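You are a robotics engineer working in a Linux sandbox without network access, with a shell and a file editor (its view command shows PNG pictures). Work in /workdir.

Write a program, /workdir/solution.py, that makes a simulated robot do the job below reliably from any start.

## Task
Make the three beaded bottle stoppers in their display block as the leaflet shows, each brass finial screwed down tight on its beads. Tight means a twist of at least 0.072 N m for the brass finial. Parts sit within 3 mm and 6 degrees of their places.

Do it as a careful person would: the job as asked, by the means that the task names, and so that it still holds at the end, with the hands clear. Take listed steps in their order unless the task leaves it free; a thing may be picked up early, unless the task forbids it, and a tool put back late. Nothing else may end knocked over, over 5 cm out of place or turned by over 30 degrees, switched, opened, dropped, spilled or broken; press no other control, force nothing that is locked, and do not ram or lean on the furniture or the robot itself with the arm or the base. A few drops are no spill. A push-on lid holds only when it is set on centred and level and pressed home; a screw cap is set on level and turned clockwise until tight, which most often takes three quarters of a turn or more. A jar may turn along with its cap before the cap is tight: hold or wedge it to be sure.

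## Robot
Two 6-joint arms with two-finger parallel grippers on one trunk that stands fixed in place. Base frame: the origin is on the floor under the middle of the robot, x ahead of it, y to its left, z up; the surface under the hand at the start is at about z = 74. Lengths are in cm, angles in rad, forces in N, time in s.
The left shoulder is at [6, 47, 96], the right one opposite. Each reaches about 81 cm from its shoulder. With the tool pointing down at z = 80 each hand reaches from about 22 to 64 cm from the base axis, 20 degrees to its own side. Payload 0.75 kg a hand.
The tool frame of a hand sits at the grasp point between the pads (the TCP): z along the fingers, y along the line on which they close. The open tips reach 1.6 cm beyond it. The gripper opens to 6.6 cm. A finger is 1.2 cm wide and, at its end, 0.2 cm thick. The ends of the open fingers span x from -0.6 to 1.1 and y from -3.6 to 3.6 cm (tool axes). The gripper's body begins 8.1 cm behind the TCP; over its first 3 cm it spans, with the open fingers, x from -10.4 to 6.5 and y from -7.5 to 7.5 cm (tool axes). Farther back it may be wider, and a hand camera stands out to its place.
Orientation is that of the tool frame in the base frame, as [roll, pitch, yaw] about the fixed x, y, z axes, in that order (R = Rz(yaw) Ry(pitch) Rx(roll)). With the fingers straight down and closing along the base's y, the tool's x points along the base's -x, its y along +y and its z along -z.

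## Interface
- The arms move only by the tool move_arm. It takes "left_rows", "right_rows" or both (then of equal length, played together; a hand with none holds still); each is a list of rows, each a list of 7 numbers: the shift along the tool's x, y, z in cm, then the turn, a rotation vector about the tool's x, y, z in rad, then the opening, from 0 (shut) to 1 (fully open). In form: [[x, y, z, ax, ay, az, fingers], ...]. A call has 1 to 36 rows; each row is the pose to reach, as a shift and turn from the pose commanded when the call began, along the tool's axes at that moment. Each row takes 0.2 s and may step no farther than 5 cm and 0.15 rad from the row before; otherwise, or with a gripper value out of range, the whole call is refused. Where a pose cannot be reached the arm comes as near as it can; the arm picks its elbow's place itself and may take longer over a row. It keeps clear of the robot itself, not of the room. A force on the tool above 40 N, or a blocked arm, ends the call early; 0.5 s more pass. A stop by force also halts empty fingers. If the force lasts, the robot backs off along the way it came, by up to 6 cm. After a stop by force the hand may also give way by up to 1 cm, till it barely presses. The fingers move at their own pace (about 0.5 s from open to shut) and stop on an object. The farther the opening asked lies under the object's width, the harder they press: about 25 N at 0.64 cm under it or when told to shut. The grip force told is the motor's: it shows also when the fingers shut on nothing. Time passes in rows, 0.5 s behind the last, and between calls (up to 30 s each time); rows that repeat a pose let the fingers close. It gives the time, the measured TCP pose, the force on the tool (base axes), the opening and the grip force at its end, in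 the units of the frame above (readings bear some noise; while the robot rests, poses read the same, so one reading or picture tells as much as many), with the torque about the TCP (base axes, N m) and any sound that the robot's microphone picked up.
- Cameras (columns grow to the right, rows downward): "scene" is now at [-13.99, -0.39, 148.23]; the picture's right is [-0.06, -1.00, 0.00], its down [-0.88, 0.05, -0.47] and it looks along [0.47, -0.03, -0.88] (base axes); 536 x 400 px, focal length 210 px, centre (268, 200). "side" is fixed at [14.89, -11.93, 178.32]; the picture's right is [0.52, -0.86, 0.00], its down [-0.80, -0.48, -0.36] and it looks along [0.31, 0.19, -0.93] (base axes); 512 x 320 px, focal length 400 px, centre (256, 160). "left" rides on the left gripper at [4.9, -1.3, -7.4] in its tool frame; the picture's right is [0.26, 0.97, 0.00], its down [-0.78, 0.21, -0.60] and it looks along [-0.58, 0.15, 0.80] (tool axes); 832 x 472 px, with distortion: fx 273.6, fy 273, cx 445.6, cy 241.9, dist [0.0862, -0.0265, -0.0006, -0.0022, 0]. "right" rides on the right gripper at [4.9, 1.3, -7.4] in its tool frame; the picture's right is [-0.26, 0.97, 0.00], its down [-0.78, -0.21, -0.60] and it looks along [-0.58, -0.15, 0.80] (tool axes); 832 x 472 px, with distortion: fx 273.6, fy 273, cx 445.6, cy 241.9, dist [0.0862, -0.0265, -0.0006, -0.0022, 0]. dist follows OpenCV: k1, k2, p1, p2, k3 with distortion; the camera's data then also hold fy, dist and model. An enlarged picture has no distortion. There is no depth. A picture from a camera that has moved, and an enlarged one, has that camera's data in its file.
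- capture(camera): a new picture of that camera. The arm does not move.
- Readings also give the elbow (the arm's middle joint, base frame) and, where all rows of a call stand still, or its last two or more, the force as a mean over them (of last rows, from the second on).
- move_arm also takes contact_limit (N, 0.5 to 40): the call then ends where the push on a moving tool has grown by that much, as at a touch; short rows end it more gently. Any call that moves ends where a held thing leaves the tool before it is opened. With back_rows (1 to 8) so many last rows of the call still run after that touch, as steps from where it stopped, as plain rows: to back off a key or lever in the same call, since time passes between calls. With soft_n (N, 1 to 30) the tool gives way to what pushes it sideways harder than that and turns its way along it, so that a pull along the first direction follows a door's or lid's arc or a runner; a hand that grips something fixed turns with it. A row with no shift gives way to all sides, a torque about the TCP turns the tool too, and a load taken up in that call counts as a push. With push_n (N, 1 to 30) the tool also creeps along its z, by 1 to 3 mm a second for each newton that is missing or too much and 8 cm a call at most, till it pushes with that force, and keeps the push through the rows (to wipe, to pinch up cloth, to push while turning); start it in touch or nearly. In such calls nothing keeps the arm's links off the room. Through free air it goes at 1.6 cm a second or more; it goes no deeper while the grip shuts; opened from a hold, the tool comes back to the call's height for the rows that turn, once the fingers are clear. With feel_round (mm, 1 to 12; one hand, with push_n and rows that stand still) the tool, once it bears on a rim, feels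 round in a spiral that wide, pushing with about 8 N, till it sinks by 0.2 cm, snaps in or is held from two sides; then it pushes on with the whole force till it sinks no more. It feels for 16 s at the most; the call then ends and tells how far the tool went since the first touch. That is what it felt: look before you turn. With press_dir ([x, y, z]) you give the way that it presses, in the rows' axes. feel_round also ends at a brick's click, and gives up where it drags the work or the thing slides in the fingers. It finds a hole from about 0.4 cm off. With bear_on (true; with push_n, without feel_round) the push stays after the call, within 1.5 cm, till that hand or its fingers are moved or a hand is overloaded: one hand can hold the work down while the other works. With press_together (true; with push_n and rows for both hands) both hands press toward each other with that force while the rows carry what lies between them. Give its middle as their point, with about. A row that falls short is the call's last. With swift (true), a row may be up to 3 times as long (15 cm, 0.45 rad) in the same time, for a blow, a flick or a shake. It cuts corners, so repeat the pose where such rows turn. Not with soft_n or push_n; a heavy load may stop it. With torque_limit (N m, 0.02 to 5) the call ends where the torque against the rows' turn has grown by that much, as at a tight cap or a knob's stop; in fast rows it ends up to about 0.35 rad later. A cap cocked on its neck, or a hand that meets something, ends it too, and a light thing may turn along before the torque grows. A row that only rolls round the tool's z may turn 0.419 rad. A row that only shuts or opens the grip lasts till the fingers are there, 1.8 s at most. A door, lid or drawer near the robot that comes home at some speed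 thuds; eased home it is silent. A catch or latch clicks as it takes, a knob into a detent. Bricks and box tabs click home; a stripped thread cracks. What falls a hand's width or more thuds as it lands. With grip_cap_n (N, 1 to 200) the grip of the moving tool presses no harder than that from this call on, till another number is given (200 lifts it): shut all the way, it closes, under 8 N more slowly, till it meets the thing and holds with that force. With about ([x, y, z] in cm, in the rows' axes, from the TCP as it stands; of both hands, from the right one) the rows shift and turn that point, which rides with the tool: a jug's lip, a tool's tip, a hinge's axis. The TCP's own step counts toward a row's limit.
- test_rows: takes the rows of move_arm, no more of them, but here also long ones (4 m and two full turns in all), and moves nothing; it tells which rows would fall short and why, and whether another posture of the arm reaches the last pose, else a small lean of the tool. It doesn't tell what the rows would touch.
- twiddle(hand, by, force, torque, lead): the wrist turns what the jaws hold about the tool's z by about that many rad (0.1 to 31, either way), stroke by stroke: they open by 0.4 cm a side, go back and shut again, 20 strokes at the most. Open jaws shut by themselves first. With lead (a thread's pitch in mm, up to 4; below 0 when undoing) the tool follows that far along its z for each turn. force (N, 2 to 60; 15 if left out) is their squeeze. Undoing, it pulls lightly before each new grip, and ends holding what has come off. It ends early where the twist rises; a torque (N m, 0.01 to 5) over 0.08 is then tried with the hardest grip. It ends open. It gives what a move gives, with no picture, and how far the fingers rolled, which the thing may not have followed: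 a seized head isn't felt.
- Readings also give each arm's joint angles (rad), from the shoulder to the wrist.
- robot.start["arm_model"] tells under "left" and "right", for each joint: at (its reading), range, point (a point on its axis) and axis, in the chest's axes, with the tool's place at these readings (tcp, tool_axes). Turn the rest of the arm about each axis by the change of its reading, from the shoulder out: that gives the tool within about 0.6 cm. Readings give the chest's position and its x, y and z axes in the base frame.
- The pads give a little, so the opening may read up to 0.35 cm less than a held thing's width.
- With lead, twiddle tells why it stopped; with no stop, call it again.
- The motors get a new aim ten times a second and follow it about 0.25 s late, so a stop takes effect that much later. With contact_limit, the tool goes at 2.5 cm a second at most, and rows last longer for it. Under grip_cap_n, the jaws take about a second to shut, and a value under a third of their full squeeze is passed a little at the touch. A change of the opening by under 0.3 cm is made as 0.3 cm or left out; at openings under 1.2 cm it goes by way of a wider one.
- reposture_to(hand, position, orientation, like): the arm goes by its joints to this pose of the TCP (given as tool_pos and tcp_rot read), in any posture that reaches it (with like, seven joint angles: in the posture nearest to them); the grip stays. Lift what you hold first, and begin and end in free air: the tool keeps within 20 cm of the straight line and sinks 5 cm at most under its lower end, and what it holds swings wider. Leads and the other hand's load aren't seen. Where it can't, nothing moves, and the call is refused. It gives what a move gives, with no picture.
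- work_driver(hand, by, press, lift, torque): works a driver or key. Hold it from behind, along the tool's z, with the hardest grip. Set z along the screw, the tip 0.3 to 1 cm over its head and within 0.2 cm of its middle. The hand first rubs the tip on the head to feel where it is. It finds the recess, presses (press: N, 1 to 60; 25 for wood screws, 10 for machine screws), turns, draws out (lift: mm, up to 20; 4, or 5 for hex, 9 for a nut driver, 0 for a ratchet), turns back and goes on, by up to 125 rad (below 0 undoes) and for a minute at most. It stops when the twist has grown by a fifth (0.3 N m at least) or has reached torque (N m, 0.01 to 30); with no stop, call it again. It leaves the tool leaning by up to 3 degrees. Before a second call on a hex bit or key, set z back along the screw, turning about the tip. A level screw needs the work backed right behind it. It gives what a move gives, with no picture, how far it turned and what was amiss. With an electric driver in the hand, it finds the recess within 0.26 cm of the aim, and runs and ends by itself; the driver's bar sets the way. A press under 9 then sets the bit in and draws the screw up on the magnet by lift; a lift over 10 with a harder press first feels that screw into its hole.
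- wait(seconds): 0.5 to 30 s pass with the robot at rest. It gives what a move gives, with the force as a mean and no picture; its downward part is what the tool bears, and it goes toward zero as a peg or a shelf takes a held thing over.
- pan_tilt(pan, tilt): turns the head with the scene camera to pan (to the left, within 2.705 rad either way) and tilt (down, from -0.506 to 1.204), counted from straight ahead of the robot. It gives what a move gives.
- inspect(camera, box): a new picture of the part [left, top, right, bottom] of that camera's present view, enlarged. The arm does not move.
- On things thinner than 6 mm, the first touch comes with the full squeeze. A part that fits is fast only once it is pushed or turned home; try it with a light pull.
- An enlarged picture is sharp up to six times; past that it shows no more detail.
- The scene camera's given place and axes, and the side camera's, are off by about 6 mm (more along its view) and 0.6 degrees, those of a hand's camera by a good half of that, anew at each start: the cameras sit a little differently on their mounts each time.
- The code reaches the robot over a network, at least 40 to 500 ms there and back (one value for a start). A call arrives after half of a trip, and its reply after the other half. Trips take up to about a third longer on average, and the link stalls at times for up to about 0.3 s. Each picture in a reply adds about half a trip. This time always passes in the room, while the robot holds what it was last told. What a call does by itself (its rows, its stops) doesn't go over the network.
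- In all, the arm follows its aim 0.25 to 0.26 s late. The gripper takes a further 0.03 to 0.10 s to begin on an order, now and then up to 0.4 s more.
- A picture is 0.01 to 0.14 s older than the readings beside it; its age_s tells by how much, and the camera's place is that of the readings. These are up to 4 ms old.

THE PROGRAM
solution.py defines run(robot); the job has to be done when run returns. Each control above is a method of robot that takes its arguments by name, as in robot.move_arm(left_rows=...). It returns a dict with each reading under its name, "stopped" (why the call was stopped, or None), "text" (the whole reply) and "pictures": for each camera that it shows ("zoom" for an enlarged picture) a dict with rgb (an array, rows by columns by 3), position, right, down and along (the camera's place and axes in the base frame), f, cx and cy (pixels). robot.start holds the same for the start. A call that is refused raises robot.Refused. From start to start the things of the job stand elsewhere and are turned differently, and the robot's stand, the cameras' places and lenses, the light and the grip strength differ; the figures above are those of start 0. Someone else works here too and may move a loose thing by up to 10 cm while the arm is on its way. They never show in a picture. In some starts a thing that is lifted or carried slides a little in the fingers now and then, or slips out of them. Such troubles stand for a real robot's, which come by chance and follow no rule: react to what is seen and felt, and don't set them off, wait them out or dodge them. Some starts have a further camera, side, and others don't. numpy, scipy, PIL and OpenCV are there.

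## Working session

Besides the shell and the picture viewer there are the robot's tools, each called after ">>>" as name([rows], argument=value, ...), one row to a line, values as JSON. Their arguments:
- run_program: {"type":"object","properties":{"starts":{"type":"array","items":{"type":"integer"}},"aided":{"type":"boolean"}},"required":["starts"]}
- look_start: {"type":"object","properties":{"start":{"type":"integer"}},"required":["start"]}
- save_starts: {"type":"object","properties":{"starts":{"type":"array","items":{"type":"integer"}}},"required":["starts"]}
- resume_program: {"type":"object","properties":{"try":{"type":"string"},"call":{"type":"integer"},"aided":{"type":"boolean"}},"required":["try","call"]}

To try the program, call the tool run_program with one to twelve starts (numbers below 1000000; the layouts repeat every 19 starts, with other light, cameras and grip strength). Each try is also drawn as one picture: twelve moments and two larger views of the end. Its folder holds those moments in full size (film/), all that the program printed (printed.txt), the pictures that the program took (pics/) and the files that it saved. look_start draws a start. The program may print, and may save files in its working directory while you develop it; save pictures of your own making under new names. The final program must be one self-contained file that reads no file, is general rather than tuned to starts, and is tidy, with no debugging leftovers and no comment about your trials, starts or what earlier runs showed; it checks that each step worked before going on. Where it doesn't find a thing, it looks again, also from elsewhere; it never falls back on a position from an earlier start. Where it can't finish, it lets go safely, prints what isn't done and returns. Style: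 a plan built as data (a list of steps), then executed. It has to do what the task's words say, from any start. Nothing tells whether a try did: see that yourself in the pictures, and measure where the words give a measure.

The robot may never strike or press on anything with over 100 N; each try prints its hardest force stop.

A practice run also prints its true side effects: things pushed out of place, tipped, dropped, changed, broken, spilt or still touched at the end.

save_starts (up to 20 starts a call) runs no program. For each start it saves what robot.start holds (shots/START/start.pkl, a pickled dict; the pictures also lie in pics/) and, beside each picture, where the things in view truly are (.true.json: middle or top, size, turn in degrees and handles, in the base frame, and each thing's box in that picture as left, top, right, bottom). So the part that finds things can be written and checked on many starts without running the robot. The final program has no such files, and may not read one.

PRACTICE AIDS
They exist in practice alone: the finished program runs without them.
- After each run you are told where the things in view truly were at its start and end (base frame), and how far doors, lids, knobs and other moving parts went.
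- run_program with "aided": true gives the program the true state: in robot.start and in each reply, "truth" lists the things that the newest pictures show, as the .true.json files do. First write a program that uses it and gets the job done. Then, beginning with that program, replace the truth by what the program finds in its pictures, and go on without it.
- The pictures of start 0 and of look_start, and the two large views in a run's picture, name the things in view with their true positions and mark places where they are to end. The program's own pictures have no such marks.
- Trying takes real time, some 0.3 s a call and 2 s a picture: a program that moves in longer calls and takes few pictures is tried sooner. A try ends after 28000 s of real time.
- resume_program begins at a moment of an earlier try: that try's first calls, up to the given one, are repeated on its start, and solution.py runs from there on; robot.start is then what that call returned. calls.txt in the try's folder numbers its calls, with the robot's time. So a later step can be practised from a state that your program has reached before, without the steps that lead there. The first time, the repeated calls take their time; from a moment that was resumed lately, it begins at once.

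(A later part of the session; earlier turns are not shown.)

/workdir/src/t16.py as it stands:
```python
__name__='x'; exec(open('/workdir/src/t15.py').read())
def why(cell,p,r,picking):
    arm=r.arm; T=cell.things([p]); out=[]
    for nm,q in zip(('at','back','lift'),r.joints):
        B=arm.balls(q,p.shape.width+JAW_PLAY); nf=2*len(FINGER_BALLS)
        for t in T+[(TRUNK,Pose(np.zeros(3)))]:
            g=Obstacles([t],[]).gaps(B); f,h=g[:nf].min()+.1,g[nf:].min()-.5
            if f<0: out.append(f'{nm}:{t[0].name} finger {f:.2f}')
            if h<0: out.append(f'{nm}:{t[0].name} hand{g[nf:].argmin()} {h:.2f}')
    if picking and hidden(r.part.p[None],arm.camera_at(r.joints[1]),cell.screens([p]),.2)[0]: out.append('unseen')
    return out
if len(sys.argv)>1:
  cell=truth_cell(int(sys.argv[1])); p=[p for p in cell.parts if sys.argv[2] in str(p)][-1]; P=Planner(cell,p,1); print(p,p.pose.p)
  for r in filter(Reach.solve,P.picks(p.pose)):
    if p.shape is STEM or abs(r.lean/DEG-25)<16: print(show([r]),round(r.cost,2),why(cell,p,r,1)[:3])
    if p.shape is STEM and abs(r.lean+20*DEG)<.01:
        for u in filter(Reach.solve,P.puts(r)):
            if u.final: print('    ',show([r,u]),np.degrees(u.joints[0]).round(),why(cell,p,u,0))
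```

```bash
cd /workdir/src; cat g_sight.py; cat h_planner.py
```

```text
# ------------------------------------------------------------ finding things

COLOURS = {"blue": (0.17, 0.26, 0.57), "brass": (0.46, 0.38, 0.16), "pink": (0.42, 0.24, 0.34),
           "purple": (0.30, 0.20, 0.50), "teal": (0.14, 0.425, 0.43), "white": (0.325, 0.34, 0.34),
           "yellow": (0.44, 0.41, 0.14)}
MESH = 0.25
GRID = np.stack(np.meshgrid(np.arange(18, 74, MESH), np.arange(-70, 74, MESH), indexing="ij"), -1)


def plan_view(views, heights, screens=()):
    """The views laid onto a surface over the grid: its colours, and their contrast to their surroundings."""
    surface = np.dstack([GRID, np.broadcast_to(heights, GRID.shape[:2])])
    rough = surface[2::4, 2::4]
    points, colours, contrast, total = rough.reshape(-1, 3), 0, 0, 1e-3
    for view in views:
        back = view.pose.p - points
        weight = np.clip((55 - norm(back)) / 30, 0, 1) * np.clip((unit(back)[:, 2] - 0.35) / 0.4, 0, 1)
        weight *= view.shows(points, 4) & ~hidden(points, view.pose, view.screens + list(screens), 0.25)
        weight = cv2.erode(weight.reshape(rough.shape[:2]).astype(np.float32), np.ones((3, 3)))
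        weight = cv2.resize(weight, GRID.shape[1::-1])[..., None]
        image = cv2.remap(cv2.GaussianBlur(view.rgb, (0, 0), 0.8), view.project(surface).astype(np.float32),
                          None, cv2.INTER_LINEAR)
        contrast += weight * np.log((image + 15.0) / (cv2.medianBlur(image, 25) + 15.0))
        colours, total = colours + weight * image, total + weight
    return colours / total, contrast / (total + 0.3)


def box_sum(plan, depth, width):
    return cv2.boxFilter(plan, -1, (int(width / MESH) | 1, int(depth / MESH) | 1), normalize=False,
                         borderType=cv2.BORDER_CONSTANT)


def peaks(plan, count, spacing):
    """Grid indices of a plan's highest peaks."""
    tops = np.argwhere((plan > 0) & (plan == cv2.dilate(plan, np.ones((2 * int(spacing / MESH) + 1,) * 2))))
    return sorted(map(tuple, tops), key=lambda at: -plan[at])[:count]


def slid(plan, heading, distance):
    return np.roll(plan, np.rint(level(heading)[:2] * distance / MESH).astype(int), (0, 1))


def standing_out(plan, blur, distance):
    """How much each place differs from those at a distance, in the direction in which it differs least."""
    soft = np.atleast_3d(cv2.GaussianBlur(plan, (0, 0), blur / MESH))
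    return np.min([norm(soft - (slid(soft, heading, distance) + slid(soft, heading, -distance)) / 2)
                   for heading in np.arange(8) * np.pi / 8], axis=0)


def best_views(views, place, screens, count):
    clear = [view for view in views
             if view.shows(place, 15) and not hidden(place[None], view.pose, view.screens + screens, 0.4)[0]]
    return sorted(clear, key=lambda view: norm(view.pose.p - place))[:count]


def colour_misses(views, place):
    """How far the colour that the views show at a place lies from each of the parts' colours."""
    shares = []
    for view in views:
        pixels = view.project(place) + lathe([(0.3, 0), (0.5, 0), (0.65, 0)], 12)[:, :2] * view.scale_at(place)
        columns, rows = np.clip(np.rint(pixels), 0, view.size - 1).astype(int).T
        samples = view.rgb[rows, columns] + 1.0
        shares += list(samples / samples.sum(1, keepdims=True))
    return {name: norm(np.median(shares, axis=0) - share) for name, share in COLOURS.items()}


def colours_at(views, place):
    misses = colour_misses(views, place)
    return [name for name, miss in misses.items() if miss < min(0.1, min(misses.values()) + 0.045)]


def rested(shape, pose, within):
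    """The pose stood up or laid level if it is within that angle of it, and with its y axis level."""
    axes = pose.R @ about(0, np.pi) if shape.reversible and pose.axis[2] < 0 else pose.R
    tilt = angle_between(axes[:, 2], UP)
    square = np.round(tilt / (np.pi / 2)) * np.pi / 2
    tilt = square if abs(tilt - square) < within and shape is not STEM else tilt
    heading = heading_of(axes[:, 2]) if 0 < tilt < np.pi else heading_of(axes[:, 0]) * (shape is CUBE)
    return Pose(pose.p, about(2, heading) @ about(1, tilt))


def recognise(looker, shape, guesses, slack, tries):
    """Score and pose of the best fit of a resting shape, from the likeliest of the guesses. Most things stand."""
    def standing(pose):
        return pose.axis[2] > 0.9

    guesses, fits = sorted(guesses, key=lambda guess: -looker.glance(shape, guess, slack)), []
    for guess in list(filter(standing, guesses))[:2] + list(itertools.filterfalse(standing, guesses))[:tries]:
        tilt = 0.1 if shape in (ROUND, STEM) and not standing(guess) else 0.02
        fit = looker.fit([(shape, guess)], guess.p, spread([tilt, tilt, 0.15], [slack, slack, 0.15]))
        pose = rested(shape, fit.motion @ guess, 0.15)
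        doubt = 0.08 * (shape is not STEM and not standing(guess)) + 0.5 * max(abs(pose.p[2] - guess.p[2]) - 0.3, 0)
        fits.append((fit.score - doubt, pose))
    return max(fits, key=lambda fit: fit[0])


def find_large(views, shape, guesses, modes):
    """The pose of the block, the board or the leaflet that fits best."""
    fits = [(0, None)]
    for guess in guesses:
        middle = guess.place(shape.bodies[0].middle)
        looker = Looker(best_views(views, middle, [], 8), middle, shape.radius, grains=(0.4, 0.1))
        fit = looker.fit([(shape, guess)], middle, modes)
        fits.append((fit.score, fit.motion @ guess))
    score, pose = max(fits, key=lambda fit: fit[0])
    note(shape.name, [round(s, 2) for s, p in fits])  #DEV
    if score < 0.35:
        raise Trouble(f"the {shape.name} is not to be seen")
    return pose


def find_block(views):
    colours, _ = plan_view(views, TABLE_HEIGHT + 5.4)
    wood = np.clip(np.log((colours[..., 0] + 5) / (colours[..., 1] + 5)), 0, 0.3)
    tops = peaks(2 * box_sum(wood, 6.3, 22) - box_sum(wood, 10, 26), 3, 5)
    guesses = [Pose(np.r_[GRID[at], TABLE_HEIGHT + 5.4]) for at in tops]
    return find_large(views, BLOCK, guesses, spread([0, 0, 0.05], [1.2, 0.8, 0.3]))


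def find_board(views, height):
    _, contrast = plan_view(views, height)
    rim = np.clip(contrast[..., 0] - contrast[..., 2], 0, 0.1)
    tops = peaks(box_sum(rim, 32.5, 80.5) - box_sum(rim, 30.5, 78.5), 2, 5)
    guesses = [Pose(np.r_[GRID[at], height]) for at in tops]
    return find_large(views, BOARD, guesses, spread([0, 0, 0.02], [0.8, 0.8, 0]))


def find_leaflet(views, points, block, table):
    """The leaflet is the plane of features that rises behind the block."""
    points = points[(points[:, 2] > table + 4) & (abs(points[:, 0] - block.p[0] - 26) < 19)]
    terms, kept = np.c_[np.ones(len(points)), points[:, 1], points[:, 2] - table], np.ones(len(points), bool)
    for tolerance in (8, 4, 2, 1, 0.5):
        foot, skew, slope = plane = np.linalg.lstsq(terms[kept], points[kept, 0], rcond=None)[0]
        kept = abs(terms @ plane - points[:, 0]) < tolerance
    if kept.sum() < 20:
        raise Trouble("the leaflet is not to be seen")
    card = Pose(np.array([foot, 0, table]), about(2, -np.arctan(skew)) @ about(1, np.arctan(slope / np.hypot(1, skew))))
    middle = np.percentile(card.local(points[kept])[:, 1], [1, 99]).mean()
    return find_large(views, LEAFLET, [card @ Pose(middle * EY)], spread(0, [0.1, 2.0, 0.3], card.R))


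def read_leaflet(views, leaflet, parts):
    """For each hole, the beads that the leaflet draws in it, from the bottom up."""
    rows = []
    for shape, height in ((CUBE, 12.25), (ROUND, 15.5), (BARREL, 18.9)):
        beads = [part for part in parts if part.shape is shape]
        spots = leaflet.place([(0, y, height) for y in (13.55, 4.45, -4.7)])
        misses = [colour_misses(best_views(views, spot, [], 9), spot) for spot in spots]
        note(shape.name, [{k: round(m[k], 2) for k in [b.colour for b in beads]} for m in misses])  #DEV
        rows.append([beads[k] for k in linear_sum_assignment([[m[b.colour] for b in beads] for m in misses])[1]])
    return list(zip(*rows))


def free_ground(cell):
    """Where on the grid an unseen part could lie: near the board, where nothing known stands."""
    spots = np.dstack([GRID, cell.ground(GRID) + 0.9])
    free = np.all(abs(cell.board.local(spots)[..., :2] - [3, 0]) < [23, 54], axis=-1)
    free &= (cell.leaflet.local(spots)[..., 0] < -1) | (abs(cell.leaflet.local(spots)[..., 1]) > 24)
    free[free] = Obstacles(cell.screens(), []).distances(spots[free]).min(0) > 0.5
    return free & np.all([norm(spots - hole) > 1.8 for hole in cell.block.place(HOLES)], axis=0)


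def find_stems(cell, views, contrast):
    """Give the stems of unknown place the places of long, busy patches that fit their shape."""
    busy = cv2.GaussianBlur(np.minimum(standing_out(contrast.mean(2, keepdims=True), 0.25, 1.25), 0.15), (0, 0), 0.6 / MESH)
    bars = np.array([np.min([slid(busy, heading, step) for step in (-2.4, -1.2, 0, 1.2, 2.4)], axis=0)
                     for heading in np.arange(12) * np.pi / 12])
    missing = [part for part in cell.parts if part.shape is STEM and part.pose is None]
    for _ in range(len(missing) + 6):
        tops = peaks(bars.max(0) * free_ground(cell), 1, 1) if missing else []
        for row, column in tops:
            place, screens = np.r_[GRID[row, column], cell.ground(GRID[row, column]) + 1.35], cell.screens()
            looker = Looker(best_views(views, place, screens, 4), place, 8, screens, grains=(0.2, 0.07))
            along = level(bars[:, row, column].argmax() * np.pi / 12)
            guesses = [Pose(place + axes[:, 2] * ahead, axes) for axes in STEM.attitudes
                       if abs(axes[:, 2] @ along) > 0.92 for ahead in (1, 2.5)]
            score, pose = recognise(looker, STEM, guesses, 0.6, 3)
            note("stem?", place, round(score, 2), pose.p, pose.axis)  #DEV
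            bars[:, norm(GRID - place[:2]) < 1.5] = 0
            if score > 0.35:
                missing.pop().pose = pose


def find_small(cell, views, contrast):
    """Give the beads and finials of unknown place the places of spots that fit their colour and shape."""
    missing = [part for part in cell.parts if part.shape is not STEM and part.pose is None]
    kinds, screens = {(part.shape, part.colour) for part in cell.parts if part.shape is not STEM}, cell.screens()
    light = contrast.mean(2, keepdims=True)
    shadeless = np.dstack([1.5 * (contrast - light), np.maximum(light, 0.3 * light)])
    plan, sightings = standing_out(shadeless, 0.5, 2.0) * free_ground(cell), []
    for at in peaks(plan, len(missing) + 6 if missing else 0, 1.5):
        place = np.r_[GRID[at], cell.ground(GRID[at]) + 0.9]
        near = best_views(views, place, screens, 4)
        colours = colours_at(near, place) if near else []
        if any(part.colour in colours for part in missing):
            looker, grounds = Looker(near, place, 2.2, screens), set(cell.ground(place + lathe([(0.8, 0)], 4)))
            fits = {shape: recognise(looker, shape, [shape.standing(place, axes, ground) for ground in grounds
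                                                     for axes in shape.attitudes], 0.35, 2)
                    for shape in {shape for shape, colour in kinds if colour in colours}}
            best = max(score for score, _ in fits.values())
            sightings.append({(shape, colour): (score + 0.3 * min(plan[at], 0.4), pose) for colour in colours
                              for shape, (score, pose) in fits.items() if score > max(0.3, best - 0.1)})
            note("spot?", place, round(plan[at], 2), colours, {s.name: round(float(f[0]), 2) for s, f in fits.items()})  #DEV
    offers = [[sighting.get((part.shape, part.colour), (0, None)) for sighting in sightings] for part in missing]
    if sightings:
        for i, j in zip(*linear_sum_assignment([[-score for score, _ in row] for row in offers])):
            missing[i].pose = offers[i][j][1]


def find_parts(cell, views):
    _, contrast = plan_view(views, cell.ground(GRID) + 0.9, [(BLOCK, cell.block)])
    find_stems(cell, views, contrast)
    find_small(cell, views, contrast)
def note(*a): print(*a)  #DEV


# ------------------------------------------------------------ planning grips

LEANS = np.arange(-35, 51, 5) * DEG
HEADINGS = np.arange(-180, 180, 15) * DEG
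STAND_OFF, LIFT, JAW_PLAY = 3.5, 3.0, 1.3
HOVER = 1.2
ROD_TIP = STEM.seat + STEM.top


def hand_at(shape, pose, axes):
    """Where a tool with these axes holds a part at that pose."""
    return Pose(pose.place(shape.hold * UP) - axes @ [0.22, 0, shape.depth], axes)


def mouth_of(shape):
    """Height over the block at which a part meets its hole or its rod."""
    return 0.0 if shape is STEM else ROD_TIP


def release_of(shape):
    """Height over its seat at which a part is let go."""
    return {STEM: 0.55, FINIAL: 0.45}.get(shape, 0.25)


@dataclass
class Reach:
    """A hand with a part between its jaws. Its joints are those at the part, drawn back, and lifted."""
    arm: Arm
    lean: float
    tool: Pose
    part: Pose
    lift: float = LIFT
    cost: float = 0.0
    final: bool = False
    joints: list = None

    @property
    def grip(self):
        return self.tool.inverse() @ self.part

    def solve(self):
        """Whether the arm can do it. Stretched and twisted postures add to the cost."""
        kinematics = self.arm.kinematics
        poses = [self.tool, self.tool.shifted(-STAND_OFF * self.tool.axis), self.tool.raised(self.lift)]
        spare, self.joints = min(map(kinematics.spare, poses)), []
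        for pose in poses if spare > 0.4 else []:
            q = kinematics.solve(pose, self.joints[0] if self.joints else EASY_JOINTS)
            if q is not None and abs(q[4]) > 0.2 and all(abs(q - other).max() < 0.8 for other in self.joints):
                self.joints.append(q)
        if len(self.joints) < 3:
            return False
        roll, bend, twist = abs(self.joints[0][3:])
        self.cost += (0.25 * max(2.5 - spare, 0) + 0.08 * (roll + twist) + max(0.5 - bend, 0)
                      + 0.4 * abs(self.lean - 30 * DEG))
        return True


def room_for(obstacles, arm, q, opening):
    """The arm's free room at these joints. The fingers may all but touch, the rest keeps off."""
    gaps = obstacles.gaps(arm.balls(q, opening))
    return min(gaps[:2 * len(FINGER_BALLS)].min() + 0.1, gaps[2 * len(FINGER_BALLS):].min() - 0.5)


class Planner:
    """Finds the cheapest row of picks and puts that brings a part to a hole, or just out of the way.

    Parts are put down in between to change hands, to turn them, or to stand them up.
    """

    def __init__(self, cell, part, hole, whim=0.0):
        self.cell, self.part, self.shape, self.hole, self.whim = cell, part, part.shape, hole, whim
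        self.obstacles = {arm: cell.obstacles(arm, [part], parked=True) for arm in cell.arms}
        self.spots = self.free_spots()

    def free_spots(self):
        places = self.cell.board.place(corners_of(np.arange(-13, -3, 1.5), np.arange(-36, 37, 1.5), (0,)))
        rooms = Obstacles(self.cell.screens([self.part]) + self.cell.fixtures, []).distances(places + UP).min(0)
        places = places[rooms > self.shape.radius + 2.5]
        wishes = np.array([(34, y) for y in (0, -12, 12, -26, 26)])
        return places[np.unique(norm(places[:, None, :2] - wishes).argmin(0))] if len(places) else []

    def picks(self, pose):
        turned = abs(pose.axis[2]) > 0.99 and self.shape is not CUBE
        turns = HEADINGS if turned else HEADINGS[::12 if self.shape is STEM else 6]
        hands = {arm: arm.pose for arm in self.cell.arms}
        for arm, turn, lean in itertools.product(hands, turns, LEANS):
            tool = hand_at(self.shape, pose, aim(heading_of(pose.R[:, 1]) - np.pi / 2 + turn, lean))
            endwise = abs(tool.R[:, 1] @ pose.axis) > 0.3
            afar = norm(hands[arm].p + STAND_OFF * tool.axis - tool.p) + 6 * norm((hands[arm].R - tool.R).ravel()) > 1.5
            yield Reach(arm, lean, tool, pose, cost=0.4 * endwise + 0.15 * afar)

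    def puts(self, pick):
        shape, arm, grip = self.shape, pick.arm, pick.grip
        leans = {pick.lean: 0}
        for end in [grip, grip @ Pose(np.zeros(3), about(0, np.pi))][:1 + shape.reversible]:
            lean = np.arctan2(-end.axis[0], -end.axis[2])
            if abs(end.axis[1]) > 0.1 or not -36 * DEG < lean < 76 * DEG:
                continue
            if shape is not STEM and lean < 73 * DEG:
                leans[min(lean, LEANS[-1])] = 1.5 * max(lean - LEANS[-1], 0)
            if self.hole is not None and (shape is not FINIAL or 0 < lean < 45 * DEG):
                lift = mouth_of(shape) + HOVER - shape.bottom - shape.seat - release_of(shape)
                for axes in (aim(heading, lean) for heading in HEADINGS):
                    seat = Pose(self.cell.seat(shape, self.hole), axes @ end.R).raised(release_of(shape))
                    yield Reach(arm, lean, seat @ end.inverse(), seat, lift, final=True)
        for (lean, risk), spot, heading in itertools.product(leans.items(), self.spots, HEADINGS):
            rest = shape.standing(spot, aim(heading, lean) @ grip.R, spot[2] + 0.1)
            yield Reach(arm, lean, rest @ grip.inverse(), rest, cost=1.5 + risk, final=self.hole is None)

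    def crowding(self, reach, picking):
        """The cost of tight room and of a poor view, or None where the arm would hit something."""
        arm, opening = reach.arm, self.shape.width + JAW_PLAY
        at, back, lifted = reach.joints
        ways = [at, (at + back) / 2, back, lifted, at + (lifted - at) * 0.8 / reach.lift]
        rooms = [room_for(self.obstacles[arm], arm, q, opening) for q in ways]
        unseen = picking and hidden(reach.part.p[None], arm.camera_at(back), self.cell.screens([self.part]), 0.2)[0]
        return None if min(rooms) < 0 or unseen else 1.2 * max(0.8 - min(rooms[1:]), 0)

    def outcome(self, way):
        """What a way leads to: a grip in a hand, or a pose on the board."""
        last = way[-1]
        if len(way) % 2:
            return last.arm, round(last.lean, 2), tuple(last.grip.axis.round(1))
        pose = rested(self.shape, last.part, 0.45)
        return tuple(pose.p[:2].round()), tuple(pose.R.round(1).ravel())

    def next_reaches(self, way):
        if len(way) % 2:
            return self.puts(way[-1])
        if not way:
            return self.picks(self.part.pose)
        put = way[-1].part
        return self.picks(self.shape.standing(put.p, rested(self.shape, put, 0.45).R, self.cell.board.p[2]))

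    def best(self):
        """Cost and reaches of the cheapest way. Room is only measured for the reaches that come up."""
        queue, order, seen = [(0.0, 0, [], True)], itertools.count(1), set()
        while queue:
            cost, _, way, measured = heapq.heappop(queue)
            if way and not way[-1].final and self.outcome(way) in seen:
                continue
            if not measured:
                extra = self.crowding(way[-1], len(way) % 2)
                if extra is not None:
                    heapq.heappush(queue, (cost + extra, next(order), way, True))
            elif way and way[-1].final:
                return cost, way
            elif len(way) < 8:
                seen.add(self.outcome(way) if way else None)
                for reach in filter(Reach.solve, self.next_reaches(way)):
                    whim = self.whim * np.random.random()
                    heapq.heappush(queue, (cost + reach.cost + whim, next(order), way + [reach], False))
        return np.inf, None
```

```bash
cd /workdir/src; for f in spy.py x1.py mock.py env.py dv.py t15.py t13.py t9.py; do echo "### $f"; cat $f; done
```

```text
### spy.py


# ================= development wrapper
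import pickle as _pk, copy as _cp, time as _tm, traceback as _tb
np.set_printoptions(precision=2, suppress=True, linewidth=200)
class Spy:
    def __init__(s, robot):
        s.robot, s.start, s.Refused, s.log, s.events, s.n, s.last = robot, robot.start, robot.Refused, [], [], 0, robot.start
        s.log.append(('start', {}, s.strip(robot.start)))
    def strip(s, r):
        r = dict(r); r['pictures'] = {c: {k: v for k, v in p.items() if k != 'rgb'} for c, p in r.get('pictures', {}).items()}
        return r
    def __getattr__(s, name):
        if name.startswith('__'): raise AttributeError(name)
        def f(**k):
            r = getattr(s.robot, name)(**k); s.n += 1
            s.log.append((name, k, s.strip(r))); s.last = {**s.last, **r}
            if r.get('stopped'): print('   [call %d] stopped: %s' % (s.n, r['stopped']))
            x = [l for l in r['text'].split('\n') if any(w in l for w in ('sound', 'hear', 'thud', 'crack', 'click', 'short'))]
            if x: print('   [call %d]' % s.n, x)
            return r
        return f
    def save(s):
        _pk.dump(dict(log=s.log, events=s.events), open('spy.pkl', 'wb'))
def plain(x):
    if isinstance(x, Pose): return ('Pose', x.p, x.R)
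    if isinstance(x, Shape): return ('Shape', x.name)
    if isinstance(x, View): return ('View', x.call)
    if isinstance(x, (list, tuple)): return [plain(y) for y in x]
    return x
_look = Arm.look
def look(self, points=None):
    v = _look(self, points); v.call = SPY.n
    SPY.events.append(('view', SPY.n, self.hand, v.joints, self.kinematics.errors.copy(), self.opening, TAG[0]))
    return v
Arm.look = look
TAG = ['']
### x1.py
SURVEY = [(30, 36, 92, -15, -20), (32, 42, 96, -5, -25), (42, 54, 92, 20, -25), (48, 50, 94, 45, -25), (49, 48, 95, 30, 15), (44, 49, 97, -50, -25),
 (38,26,96,-75,10),(46,20,92,-60,40),(40,10,94,-50,30),(42,4,97,-45,20),(36,0,95,-20,60),(44,14,99,-30,50),(44,26,100,-15,25),(28,22,90,10,25),(34,12,102,25,5),(30,4,92,-10,15),(26,10,96,-55,-10),(32,18,98,-20,0)]
def run(robot):
    global SPY
    SPY = robot = Spy(robot)
    try:
        cell = Cell(robot, [])
        for arm in cell.arms: arm.reposture(arm.joints)
        views = []; TAG[0] = 'survey'
        for arm in cell.arms:
            for p in SURVEY:
                cell.travel(arm, cell.station(arm, *p)); views.append(arm.look())
                print(arm.hand, p, arm.readings['clock'], arm.pose.gap_to(arm.kinematics.tool(arm.target))[3:], arm.trim * 1e3)
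        t = _tm.process_time()
        pts, sup = calibrate(views, {a.hand: a.kinematics for a in cell.arms}); print(len(pts), sup, _tm.process_time() - t)
        for a in cell.arms: a.target = a.joints; print(np.degrees(a.kinematics.errors[:13]), a.kinematics.errors[13:])
        if not CLOSE: return
        T = {}
        for e in SPY.log:
            for t in e[2].get('truth', []): T[t['name'], tuple(np.round(t['centre']))] = t
        T = list(T.values()); cell.fixtures = []
        b = [t for t in T if 'block' in t['name']][0]; cell.block = Pose(np.array(b['centre']) + 2.1 * UP); cell.board = Pose(cell.block.p + [-6.5, 0, -4.2])
        cell.fixtures = [(UNEXPLORED, Pose(-5 * UP)), (Shape('l', [Body(corners_of((0, 2), (-40, 40), (0, 40)), 99)]), Pose(cell.block.p + [12, 0, -5.4], about(1, .52)))]
        for name in ('cube', 'round', 'barrel', 'finial', 'stem', 'block'):
            t = min([t for t in T if name in t['name'] and (t['tilt'] == 0 or name == 'stem')], key=lambda t: min(norm(np.array(t['centre'][:2]) - [38, s * 25]) for s in (1, -1)))
            c = np.array(t['centre']); arm = cell.arms[int(c[1] < 0)]; TAG[0] = ('close', t); n = 0
            r = {'stem': 5.5, 'block': 9}.get(name, 1.6)
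            for hd, ln in [(-70, 10), (-35, 35), (0, -15), (0, 40), (35, 35), (70, 10), (-100, 20), (100, 20), (-60, 35), (60, 35)]:
                R = aim(heading_of(c - arm.kinematics.shoulder) + hd * DEG, ln * DEG)
                for back in (4.5, 6, 8):
                    P = Pose(c - R @ [0.25, 0, back + (r > 2) * 3], R); q = arm.kinematics.solve(P, np.array([0, 0, 1.4, 0, 1.5, 0]), .15)
                    if q is not None and q[4] > .15 and arm.kinematics.spare(P) > 1 and cell.obstacles(arm).gaps(arm.balls(q, 6.6)).min() > .5:
                        cell.travel(arm, q); arm.look(c + corners_of(*[(-r, r)] * 3) * ([1, .4, .3] if name == 'stem' else 1)); n += 1
                        break
            print(name, n, arm.readings['clock'])
    finally:
        SPY.save()
CLOSE = 1
### mock.py
import pickle,numpy as np
from scipy.spatial.transform import Rotation
class Mock:
    """kinematic stand-in"""
    class Refused(Exception): pass
    def __init__(s,n,G):
        s.G=G; s.start=pickle.load(open(f'/workdir/shots/{n%19}/start.pkl','rb')); s.r={k:v for k,v in s.start.items() if k!='pictures'}
        s.K={h:G['Kinematics'](s.start['arm_model'][h],np.array(s.start['chest position'])) for h in ('left','right')}
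        s.q={h:s.K[h].joints_of(s.r[h+'_joint angles']) for h in s.K}; s.cmd={h:s.K[h].tool(s.q[h]) for h in s.K}; s.r['clock']=0
        s.mount={h:s.cmd[h].inverse()@G['View'](s.start['pictures'][h],h).told for h in s.K}; s.calls=0; s.jaw=lambda h,w:w
    def set(s,h,P,near=None):
        q=s.K[h].solve(P,s.q[h] if near is None else near,-.02)
        if q is None: print('MOCK unreachable',h,P.p); return
        if near is None and abs(q-s.q[h]).max()>.6: print('MOCK jump',h,q-s.q[h])
        s.q[h]=q; q=q-s.K[h].lead(q,np.zeros(6)); T=s.K[h].tool(q)
        s.r[h+'_tool_pos']=T.p.tolist(); s.r[h+'_tcp_rot']=Rotation.from_matrix(T.R).as_euler('xyz').tolist(); s.r[h+'_joint angles']=np.insert(q*s.K[h].signs,2,0).tolist()
    def reply(s,**k): s.calls+=1; s.r['clock']+=.3; return dict(s.r,stopped=None,text='',pictures={},**k)
    def reposture_to(s,hand,position,orientation,like):
        P=s.G['Pose'](np.array(position),Rotation.from_euler('xyz',orientation).as_matrix()); s.cmd[hand]=P; s.set(hand,P,s.K[hand].joints_of(like)); return s.reply()
    def move_arm(s,left_rows=None,right_rows=None):
        for h,rows in (('left',left_rows),('right',right_rows)):
            if not rows: continue
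            assert len(rows)<=36; last=c=s.cmd[h]
            for r in rows:
                P=c@s.G['Pose'](np.array(r[:3]),s.G['spin'](r[3:6])); g=last.gap_to(P)
                assert np.linalg.norm(g[:3])<.15 and np.linalg.norm(g[3:])<5 and 0<=r[6]<=1
                s.set(h,P); last=P; s.r[h+'_opening']=s.jaw(h,r[6]*6.6)
            s.cmd[h]=last; s.r['clock']+=.2*len(rows)+.5
        return s.reply()
    def capture(s,camera,key=None):
        C=s.K[camera].tool(s.K[camera].joints_of(s.r[camera+'_joint angles']))@s.mount[camera]
        p=dict(s.start['pictures'][camera],position=C.p,right=C.R[:,0],down=C.R[:,1],along=C.R[:,2])
        return dict(text='',stopped=None,pictures={key or camera:p})
    def inspect(s,camera,box):
        assert 0<=box[0]<box[2]<=832 and 0<=box[1]<box[3]<=472,box
        return s.capture(camera,'zoom')
### env.py
import glob
for f in sorted(glob.glob('/workdir/src/[a-j]_*.py'))+['/workdir/src/dv.py']: exec(compile(open(f).read(),f,'exec'))
### dv.py
# dev helpers
import pickle,time,sys,glob,os
sys.path.insert(0,'/workdir/dev'); sys.path.insert(0,'/workdir/tools')
from sheet import sheet
from truth import truth
np.set_printoptions(precision=2,suppress=True,linewidth=200)
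def tpose(t):
    h=(t['yaw']+90)*DEG
    R=about(2,h)@about(1,t['tilt']*DEG)@about(2,np.pi/2)
    return Pose(np.array(t['centre'],float),R)
def shape_of(name):
    for s in (CUBE,ROUND,BARREL,FINIAL,STEM,BLOCK,BOARD):
        if s.name in name: return s
def draw(view,things,screens=(),img=None,col=(255,0,0),count=400,r=1):
    img=view.rgb.copy() if img is None else img
    P,U,N=outline(things,view,view.screens+list(screens),count)
    for u in U: cv2.circle(img,(int(round(u[0]*16)),int(round(u[1]*16))),int(r*16),col,-1,cv2.LINE_AA,4)
    return img
def old_views(run,s):
    st=pickle.load(open(f'/workdir/shots/{s}/start.pkl','rb'))
    K={h:Kinematics(st['arm_model'][h],np.array(st['chest position'])) for h in HANDS}
    old=pickle.load(open(f'/workdir/dev/cal{s}.pkl','rb'))
    for h in HANDS: K[h].errors=old[h]*np.r_[K[h].signs,np.ones(10)]
    V=[]
    for l in pickle.load(open(f'/workdir/runs/{run}/log.pkl','rb')):
        h=l['cam']
        if h not in HANDS: V.append(None); continue
        v=View(l['pic'],h); r=l['read']; v.tag=l.get('tag'); v.read=r
        T=Pose(np.array(r[h+'_tool_pos']),Rotation.from_euler('xyz',r[h+'_tcp_rot']).as_matrix())
        v.joints=K[h].solve(T,K[h].joints_of(r[h+'_joint angles']),-.1)
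        v.pose=K[h].true_camera(v.joints,v.told); v.tool=K[h].tool(v.joints+K[h].bend(v.joints))
        v.screens=fingers_of(v.tool,r[h+'_opening']); V.append(v)
    return V,K
_truth=truth
def truth(s):
    T=_truth(s%19)
    if not any('block' in t['name'] for t in T):
        st=[t for t in T if 'stem' in t['name']]
        T.append(dict(name='display block',centre=[st[0]['centre'][0]-.1,max(t['centre'][1] for t in st)+19,77.3],yaw=-90,tilt=0))
    return T
from PIL import Image
class Run:
    def __init__(s,name):
        s.dir=f'/workdir/runs/{name}'; d=pickle.load(open(s.dir+'/spy.pkl','rb')); s.log,s.events=d['log'],d['events']; s.start=s.log[0][2]
        s.K={h:Kinematics(s.start['arm_model'][h],np.array(s.start['chest position'])) for h in HANDS}
        s.ve={e[1]:e for e in s.events if e[0]=='view'}; s.off=d.get('offset',0)
        for e in s.ve.values(): s.K[e[2]].errors=e[4]
        s.seed=int(name.split('start')[1].split('_')[0])
        F=sorted([f for f in glob.glob(s.dir+'/pics/*.png') if not os.path.basename(f).startswith('000_')],key=lambda f:int(os.path.basename(f).split('_')[0]))
        N=[n for n,e in enumerate(s.log) if n and e[2]['pictures']]; s.files=dict(zip(N[::-1],F[::-1]))
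        if len(N)!=len(F): print('pictures',len(N),len(F))
    def view(s,n,final=True):
        _,_,h,q,err,op,tag=s.ve[n]; (key,p),=s.log[n][2]['pictures'].items()
        f=s.files[n]
        v=View(dict(p,rgb=np.array(Image.open(f).convert('RGB'))),h); v.joints,v.call,v.tag,v.opening=q,n,tag,op
        s.place(v,None if final else err); v.truth=s.log[n][2].get('truth'); return v
    def place(s,v,err=None):
        K=s.K[v.camera]; v.pose=K.true_camera(v.joints,v.told,err); v.tool=K.tool(v.joints+K.bend(v.joints,err)); v.screens=fingers_of(v.tool,v.opening)
    def views(s,f): return [s.view(n) for n,e in s.ve.items() if f(e[6])]
def rest_pose(t):
    P=tpose(t); S=shape_of(t['name'])
    if S is STEM: P=Pose(P.p,P.R@about(2,np.pi/6))
    if S is BLOCK: P=Pose(P.p+2.1*UP)
    if S is BOARD: P=Pose(P.p+.1*UP)
    return S,P
### t15.py
exec(open('/workdir/src/env.py').read())
from mock import Mock
DESIGN=[['teal cube','white round','pink barrel'],['purple cube','yellow round','teal barrel'],['pink cube','blue round','white barrel']]
def truth_cell(s):
    T=truth(s); b=[t for t in T if 'block' in t['name']][0]; parts=[]
    for t in T:
        S=shape_of(t['name'])
        if S in(BLOCK,BOARD): continue
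        P=tpose(t); P=Pose(P.p,about(2,(t['yaw']+90)*DEG)@about(1,t['tilt']*DEG)); parts.append(Part(S,'steel' if S is STEM else t['name'].split()[0],rested(S,P,.15)))
    cell=Cell(Mock(s,globals()),parts); cell.block=Pose(np.array(b['centre'])+2.1*UP); cell.board=Pose(cell.block.p+[-6.5,0,-4.2])
    cell.leaflet=Pose(cell.block.p+[11.3 if s%19!=1 else 10.5,-4,-5.4],about(1,30*DEG)); cell.fixtures=[(REST,p.pose) for p in parts if p.shape is STEM]
    for a in cell.arms: a.reposture(cell.station(a,*PARKING))
    return cell
def show(way): return ' '.join('%s%s(%d,%d)'%(r.arm.hand[0].upper() if i%2==0 else '>','' if i%2==0 or r.final else '@%.0f,%.0f'%tuple(r.part.p[:2]),round(np.degrees(heading_of(r.tool.R[:,1])-np.pi/2)+540)%360-180,round(np.degrees(r.lean))) for i,r in enumerate(way))
if __name__=='__main__':
  ORDER=eval(os.environ.get('ORDER','(1,0,2)'))
  for s in map(int,sys.argv[1:]):
    cell=truth_cell(s); out=[]; tot=0; t0=time.time(); moves=0
    for h in ORDER:
        for name in ['steel stem']+DESIGN[h]+['brass finial']:
            C=[p for p in cell.parts if str(p)==name and p.hole is None]
            if not C: continue
            R=[(*Planner(cell,p,h).best(),p) for p in C]; c,w,p=min(R,key=lambda r:r[0])
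            if w is None: out.append(f'  NONE {name} h{h} {p.pose.p}'); p.pose=Pose(cell.seat(p.shape,h)); p.hole=h; continue
            if c>1.7: out.append(f'  {name} h{h} {p.pose.p[:2].round()} {c:.1f} {show(w)}')
            tot+=c; moves+=len(w)//2; p.pose=w[-1].part.raised(-release_of(p.shape)); p.hole=h
    print(s,cell.block.p[:2],'cost %.1f moves %d time %.0f'%(tot,moves,time.time()-t0)); print('\n'.join(out))
### t13.py
exec(open('/workdir/src/env.py').read())
rng=np.random.default_rng(0)
for n in sorted(os.listdir('/workdir/runs')):
    if not n.startswith('022') or (len(sys.argv)>1 and n[-2:] not in sys.argv[1:]): continue
    r=Run(n); block,board,table,L,_=pickle.load(open(f'/workdir/dev/plan{r.seed}.pkl','rb')); off=block.p-2.1*UP-[x['centre'] for x in truth(r.seed) if 'block' in x['name']][0]
    V=r.views(lambda t:t!='survey')
    for name in ('cube','round','barrel','finial'):
        W=[v for v in V if name in v.tag[1]['name']][:4]; out=[]
        if not W: continue
        S,P=rest_pose(W[0].tag[1]); P=P.shifted(off); g=block.p[2]-4.2 if P.p[2]>75.5 else block.p[2]-5.4
        f=Looker([v for v in V if name in v.tag[1]['name']],P.p,2).fit([(S,P)],P.p,spread(.05,.3)); P=f.motion@P
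        for v in W:
            p=P.p+rng.normal(size=3)*.15; t=time.time(); lk=Looker([v],p,2.0); F={s.name:recognise(lk,s,[s.standing(p,a,g) for a in s.attitudes],.3,4) for s in {'cube':(CUBE,BARREL),'round':(ROUND,BARREL,FINIAL),'barrel':(BARREL,CUBE,ROUND),'finial':(FINIAL,ROUND)}[name]}
            sc,Q=F[name]; out.append('%.2f(%.2f) t%.0f e%.2f %s'%(sc,max(F[k][0] for k in F if k!=name),np.degrees(np.arccos(min(1,Q.axis[2]))),norm(Q.p-P.p),'' if W[0].tag[1]['name'].split()[0] in colours_at([v],Q.p) else 'COLOUR'))
        print(r.seed,W[0].tag[1]['name'][:12].ljust(12),' | '.join(out),'%.1fs'%(time.time()-t))
### t9.py
exec(open('/workdir/src/env.py').read())
from mock import Mock
def kit():
    return [Part(STEM,'steel') for _ in range(3)]+[Part(FINIAL,'brass') for _ in range(3)]+[Part(s,c) for s,cs in ((CUBE,'teal purple pink'),(ROUND,'white yellow blue'),(BARREL,'pink teal white')) for c in cs.split()]
for n in sorted(os.listdir('/workdir/runs')):
    if not n.startswith('022') or (len(sys.argv)>1 and n[-2:] not in sys.argv[1:]): continue
    r=Run(n); V=r.views(lambda t:t=='survey'); t=time.time(); print('==',n)
    cell=Cell(Mock(r.seed,globals()),kit())
    cell.block=find_block(V); cell.board=find_board(V,cell.block.p[2]-4.2); cell.table=Pose(cell.board.p-1.2*UP)
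    L=find_leaflet(V,pickle.load(open(f'/workdir/dev/pts{r.seed}.pkl','rb')),cell.block,cell.table.p[2]); cell.fixtures=[]; cell.leaflet=L
    print([[str(p) for p in h] for h in read_leaflet(V,L,cell.parts)],time.time()-t, L.p, cell.block.gap_to(cell.board))
    find_parts(cell,V); print(time.time()-t)
    for p in cell.parts:
        if p.pose is None: print('MISSING',p); continue
        x=min([x for x in truth(r.seed) if shape_of(x['name']) is p.shape and (p.colour in x['name'] or p.shape is STEM)],key=lambda x:norm(x['centre']-p.pose.p))
        a=np.degrees(np.arccos(min(1,abs(tpose(x).axis@p.pose.axis))))
        if norm(x['centre']-p.pose.p)>.95 or a>8: print('OFF',p,p.pose.p-x['centre'],round(a))
```

```bash
cd /workdir/src; cat b_calib.py; ls /workdir /workdir/runs | head -80
```

```text
# --------------------------------------------------------------- calibration

def features_of(view):
    """Flat points and unit descriptors of a picture's features."""
    grey = cv2.cvtColor(view.rgb, cv2.COLOR_RGB2GRAY)
    grey = cv2.convertScaleAbs(grey, alpha=min(2.5, 220 / max(np.percentile(grey, 97), 1)))
    sift = cv2.SIFT_create(1200, contrastThreshold=0.02, enable_precise_upscale=True)
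    keys, marks = sift.detectAndCompute(grey, None)
    if len(keys) < 10:
        return None
    return view.flat([key.pt for key in keys]), unit(np.sqrt(marks)).astype(np.float32)


def feature_tracks(views):
    """Image features that turn up in three or more views: lists of (view index, flat point)."""
    features, parent = [features_of(view) for view in views], {}

    def root(node):
        while parent.setdefault(node, node) != node:
            node = parent[node]
        return node

    for i, j in itertools.combinations([k for k, found in enumerate(features) if found], 2):
        (flat_i, marks_i), (flat_j, marks_j) = features[i], features[j]
        likeness = marks_i @ marks_j.T
        rows, best = np.arange(len(flat_i)), likeness.argmax(1)
        first = likeness[rows, best]
        likeness[rows, best] = 0
        clear = 1 - first < 0.52 * (1 - likeness.max(1))
        if views[i].camera == views[j].camera:
            clear &= norm(flat_i - flat_j[best]) > 0.015
        pairs = np.c_[rows, best][clear]
        if len(pairs) < 14:
            continue
        _, fits = cv2.findEssentialMat(flat_i[pairs[:, 0]], flat_j[pairs[:, 1]], np.eye(3),
                                       cv2.RANSAC, 0.99, 0.003, 100)
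        if fits is not None and fits.sum() >= 12:
            for a, b in pairs[fits.ravel() > 0]:
                parent[root((i, a))] = root((j, b))
    groups = {}
    for node in list(parent):
        groups.setdefault(root(node), []).append(node)
    return [[(i, features[i][0][k]) for i, k in group] for group in groups.values()
            if len(group) >= 3 and len({i for i, _ in group}) == len(group)]


def calibrate(views, kinematics):
    """Bundle adjustment of the arms' error terms. Gives the features' places and the views' support."""
    points, seen = [], []
    for track in feature_tracks(views):
        origins = np.array([views[i].pose.p for i, _ in track])
        rays = unit([views[i].pose.R @ np.r_[flat, 1] for i, flat in track])
        point = meet(origins, rays)
        ranges = np.sum((point - origins) * rays, axis=1)
        if 10 < ranges.min() and ranges.max() < 150 and np.sum(unit(point - origins) * rays, axis=1).min() > 0.98:
            seen += [(i, len(points), *flat) for i, flat in track]
            points.append(point)
    if len(points) < 30:
        return np.zeros((0, 3)), np.zeros(len(views))
    points, seen = np.array(points), np.array(seen)
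    cam, idx, flat = seen[:, 0].astype(int), seen[:, 1].astype(int), seen[:, 2:]
    count, terms = len(views), len(Kinematics.ERROR_SPREAD)
    first = {hand: k * terms for k, hand in enumerate(HANDS)}
    play = [np.r_[[0.06 * DEG] * 3, [0.04] * 3] if v.joints is not None else np.r_[[0.6 * DEG] * 3, [0.8] * 3]
            for v in views]
    spread = np.concatenate([Kinematics.ERROR_SPREAD] * 2 + play)
    state = np.r_[kinematics["left"].errors, kinematics["right"].errors, np.zeros(6 * count)]
    pixel = 0.3 / views[0].focal[0]
    for tolerance in [60, 30, 15, 10, 6, 4, 3, 2, 2, 2, 2, 2]:
        chain = np.zeros((6 * count, len(state)))
        chain[:, 2 * terms:] = np.eye(6 * count)
        for i, view in enumerate(views):
            pose = view.told
            if view.joints is not None:
                arm, at = kinematics[view.camera], first[view.camera]
                errors = state[at:at + terms]
                pose = arm.true_camera(view.joints, view.told, errors)
                chain[6 * i:6 * i + 6, at:at + terms] = np.transpose(
                    [pose.gap_to(arm.true_camera(view.joints, view.told, errors + nudge)) / 1e-3
                     for nudge in 1e-3 * np.eye(terms)])
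            view.pose = pose.nudged(state[2 * terms + 6 * i:][:6])
        axes = np.array([v.pose.R for v in views])[cam]
        offset = points[idx] - np.array([v.pose.p for v in views])[cam]
        local = np.einsum("ni,nij->nj", offset, axes)
        depth = np.maximum(local[:, 2:], 2.0)
        miss = (local[:, :2] / depth - flat) / pixel
        weight = 1 / np.sqrt(1 + (norm(miss) / tolerance) ** 2)
        by_point = axes.transpose(0, 2, 1)[:, :2] - (local[:, :2] / depth)[:, :, None] * axes[:, None, :, 2]
        by_point *= (weight / depth[:, 0] / pixel)[:, None, None]
        by_camera = np.concatenate([np.cross(by_point, offset[:, None, :]), -by_point], axis=2)
        pull = miss * weight[:, None]
        point_block = np.tile(0.01 * np.eye(3), (len(points), 1, 1))
        point_pull, camera_pull = np.zeros((len(points), 3)), np.zeros((count, 6))
        camera_block, cross = np.zeros((count, 6, count, 6)), np.zeros((count, 6, len(points), 3))
        np.add.at(point_block, idx, np.einsum("nki,nkj->nij", by_point, by_point))
        np.add.at(point_pull, idx, np.einsum("nki,nk->ni", by_point, pull))
        np.add.at(camera_pull, cam, np.einsum("nki,nk->ni", by_camera, pull))
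        for i in range(count):
            camera_block[i, :, i] = np.einsum("nki,nkj->ij", by_camera[cam == i], by_camera[cam == i])
        cross[cam, :, idx] = np.einsum("nki,nkj->nij", by_camera, by_point)
        point_inverse = np.linalg.inv(point_block)
        eased = np.einsum("cipj,pjk->cipk", cross, point_inverse).reshape(6 * count, -1)
        cross = cross.reshape(6 * count, -1)
        normal = chain.T @ (camera_block.reshape(6 * count, -1) - eased @ cross.T) @ chain + np.diag(spread ** -2)
        step = -np.linalg.solve(normal, chain.T @ (camera_pull.ravel() - eased @ point_pull.ravel())
                                + state / spread ** 2)
        points -= np.einsum("pij,pj->pi", point_inverse, point_pull + (cross.T @ chain @ step).reshape(-1, 3))
        state += step
    for hand in HANDS:
        kinematics[hand].errors = state[first[hand]:first[hand] + terms].copy()
    good = norm(miss) < 3
    sure = np.bincount(idx, good, len(points)) >= 3
    DEBUG.update(state=state, cov=np.linalg.inv(normal), miss=miss, terms=terms)  #DEV
    return points[sure], np.bincount(cam, good, count)
DEBUG = {}  #DEV
/workdir:
dev
pics
runs
shots
solution.py
src
start0
tools

/workdir/runs:
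002_start3
003_start0
004_start3
005_start10
005_start3
005_start4
006_start3
007_start3
008_start3
009_start3
010_start3
011_start3
012_start3
013_start3
014_start3
015_start3
016_start3
017_start3
018_start3
019_start3
020_start3
021_start0
021_start5
022_start19
022_start20
022_start26
022_start28
022_start31
022_start36
```

```bash
cd /workdir/src; (python3 t15.py 0 1 2 3 4 5 6 7 8 9 > /tmp/a.txt 2>&1 &) ; python3 t15.py 10 11 12 13 14 15 16 17 18 > /tmp/b.txt 2>&1; sleep 30; cat /tmp/a.txt /tmp/b.txt; cat t17.py
```

```text
0 [52.  1.] cost 9.9 moves 15 time 23
  steel stem h0 [ 52. -24.] 1.7 R(0,-20) >(30,70)
1 [52. 11.] cost 12.0 moves 16 time 48
  NONE yellow round h1 [59.  10.7 76.1]
  steel stem h0 [52. -8.] 2.8 R(0,25) >@34,4(60,25) L(60,-20) >(-30,70)
  steel stem h2 [ 52. -14.] 2.9 R(0,30) >@34,12(60,30) L(60,-20) >(-15,70)
2 [57. -4.] cost 10.9 moves 17 time 24
  steel stem h0 [ 57. -29.] 3.0 R(0,10) >@38,-22(45,10) R(45,-35) >(15,55)
  steel stem h2 [ 57. -23.] 2.8 R(0,15) >@38,-12(45,15) R(45,-20) >(30,70)
3 [52.  1.] cost 7.8 moves 14 time 26
  steel stem h0 [ 52. -24.] 1.7 R(0,-20) >(30,70)
  NONE pink barrel h0 [59.9  5.6 76.1]
4 [52. -4.] cost 7.9 moves 15 time 17
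  steel stem h0 [ 52. -23.] 1.8 R(0,-20) >(30,70)
5 [52.  1.] cost 8.9 moves 14 time 23
  NONE yellow round h1 [60.   7.4 76.1]
  steel stem h0 [ 52. -24.] 1.7 R(0,-20) >(30,70)
6 [57. -4.] cost 13.8 moves 16 time 34
  steel stem h2 [ 57. -23.] 2.8 R(0,15) >@38,-12(45,15) R(45,-20) >(30,70)
  pink cube h2 [59. 36.] 2.2 L(-48,15) >@38,12(-30,15) R(60,30) >(30,30)
  blue round h2 [59. 17.] 2.1 L(-30,15) >@38,12(-45,15) R(60,30) >(30,30)
7 [52.  1.] cost 9.4 moves 15 time 24
  steel stem h0 [ 52. -24.] 1.7 R(0,-20) >(30,70)
8 [52.  1.] cost 8.9 moves 14 time 24
  steel stem h0 [ 52. -24.] 1.7 R(0,-20) >(30,70)
  NONE pink cube h2 [60.3 -7.1 76.1]
9 [47. -4.] cost 8.0 moves 15 time 19

10 [52.  1.] cost 7.7 moves 15 time 23
  steel stem h0 [ 52. -24.] 1.7 R(0,-20) >(30,70)
11 [52.  1.] cost 7.7 moves 15 time 19
  steel stem h0 [ 52. -24.] 1.7 R(0,-20) >(30,70)
12 [52. 21.] cost 15.6 moves 18 time 47
  steel stem h1 [52. -4.] 2.7 R(0,30) >@34,12(60,30) L(60,-30) >(-30,60)
  steel stem h0 [ 52. -10.] 2.8 R(0,30) >@34,12(60,30) L(60,-20) >(-30,70)
  teal cube h0 [28. 29.] 3.0 L(-41,40) >@34,26(-45,40) L(-45,-15) >(-15,75)
  steel stem h2 [52.  2.] 2.9 L(0,40) >@34,26(-45,40) L(-45,-20) >(-15,70)
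  NONE pink cube h2 [60.6 17.  76.1]
13 [57. -4.] cost 13.0 moves 18 time 32
  steel stem h0 [ 57. -23.] 2.8 R(0,25) >@38,12(60,25) L(60,-20) >(-45,70)
  pink cube h2 [40. 26.] 2.2 L(-52,10) >@38,12(-30,10) R(60,30) >(30,30)
  blue round h2 [61. 33.] 2.1 L(-15,15) >@38,12(-45,15) R(60,30) >(30,30)
14 [47. -4.] cost 6.8 moves 15 time 18

15 [57. -4.] cost 14.9 moves 19 time 32
  steel stem h0 [ 57. -29.] 3.0 R(0,20) >@38,-6(75,20) L(75,-20) >(-45,70)
  steel stem h2 [ 57. -23.] 2.8 R(0,15) >@38,-12(45,15) R(45,-25) >(30,65)
  pink cube h2 [39. 18.] 2.2 L(-79,15) >@38,12(-30,15) R(60,30) >(30,30)
  blue round h2 [49. 18.] 2.1 L(-30,15) >@38,12(-45,15) R(60,30) >(30,30)
16 [52.  1.] cost 8.1 moves 15 time 21
  steel stem h0 [ 52. -24.] 1.7 R(0,-20) >(30,70)
17 [52.  1.] cost 11.5 moves 16 time 47
  steel stem h0 [ 52. -24.] 1.7 R(0,-20) >(30,70)
  brass finial h2 [ 46. -40.] 3.3 R(-80,-35) >@34,12(120,50) R(60,30) >(45,30)
18 [52.  1.] cost 8.4 moves 15 time 20
  steel stem h0 [ 52. -24.] 1.7 R(0,-20) >(30,70)
__name__='x'; import sys; sys.argv=sys.argv[:1]; exec(open('/workdir/src/t16.py').read())
for s,name in ((1,'yellow'),(3,'pink barrel'),(5,'yellow'),(8,'pink cube'),(12,'pink cube'),(9,'pink barrel'),(5,'pink barrel')):
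    cell=truth_cell(s); p=[p for p in cell.parts if name in str(p)][0]; P=Planner(cell,p,None); print(s,p,p.pose.p,round(np.degrees(heading_of(p.pose.R[:,0]))),cell.block.p)
    L=[]
    for r in filter(Reach.solve,P.picks(p.pose)):
        m=min(room_for(P.obstacles[r.arm],r.arm,q,p.shape.width+JAW_PLAY) for q in r.joints); L.append((-m,show([r]),round(r.cost,2),why(cell,p,r,1)[:4]))
    for l in sorted(L)[:4]: print('   ',round(-l[0],2),*l[1:])
```

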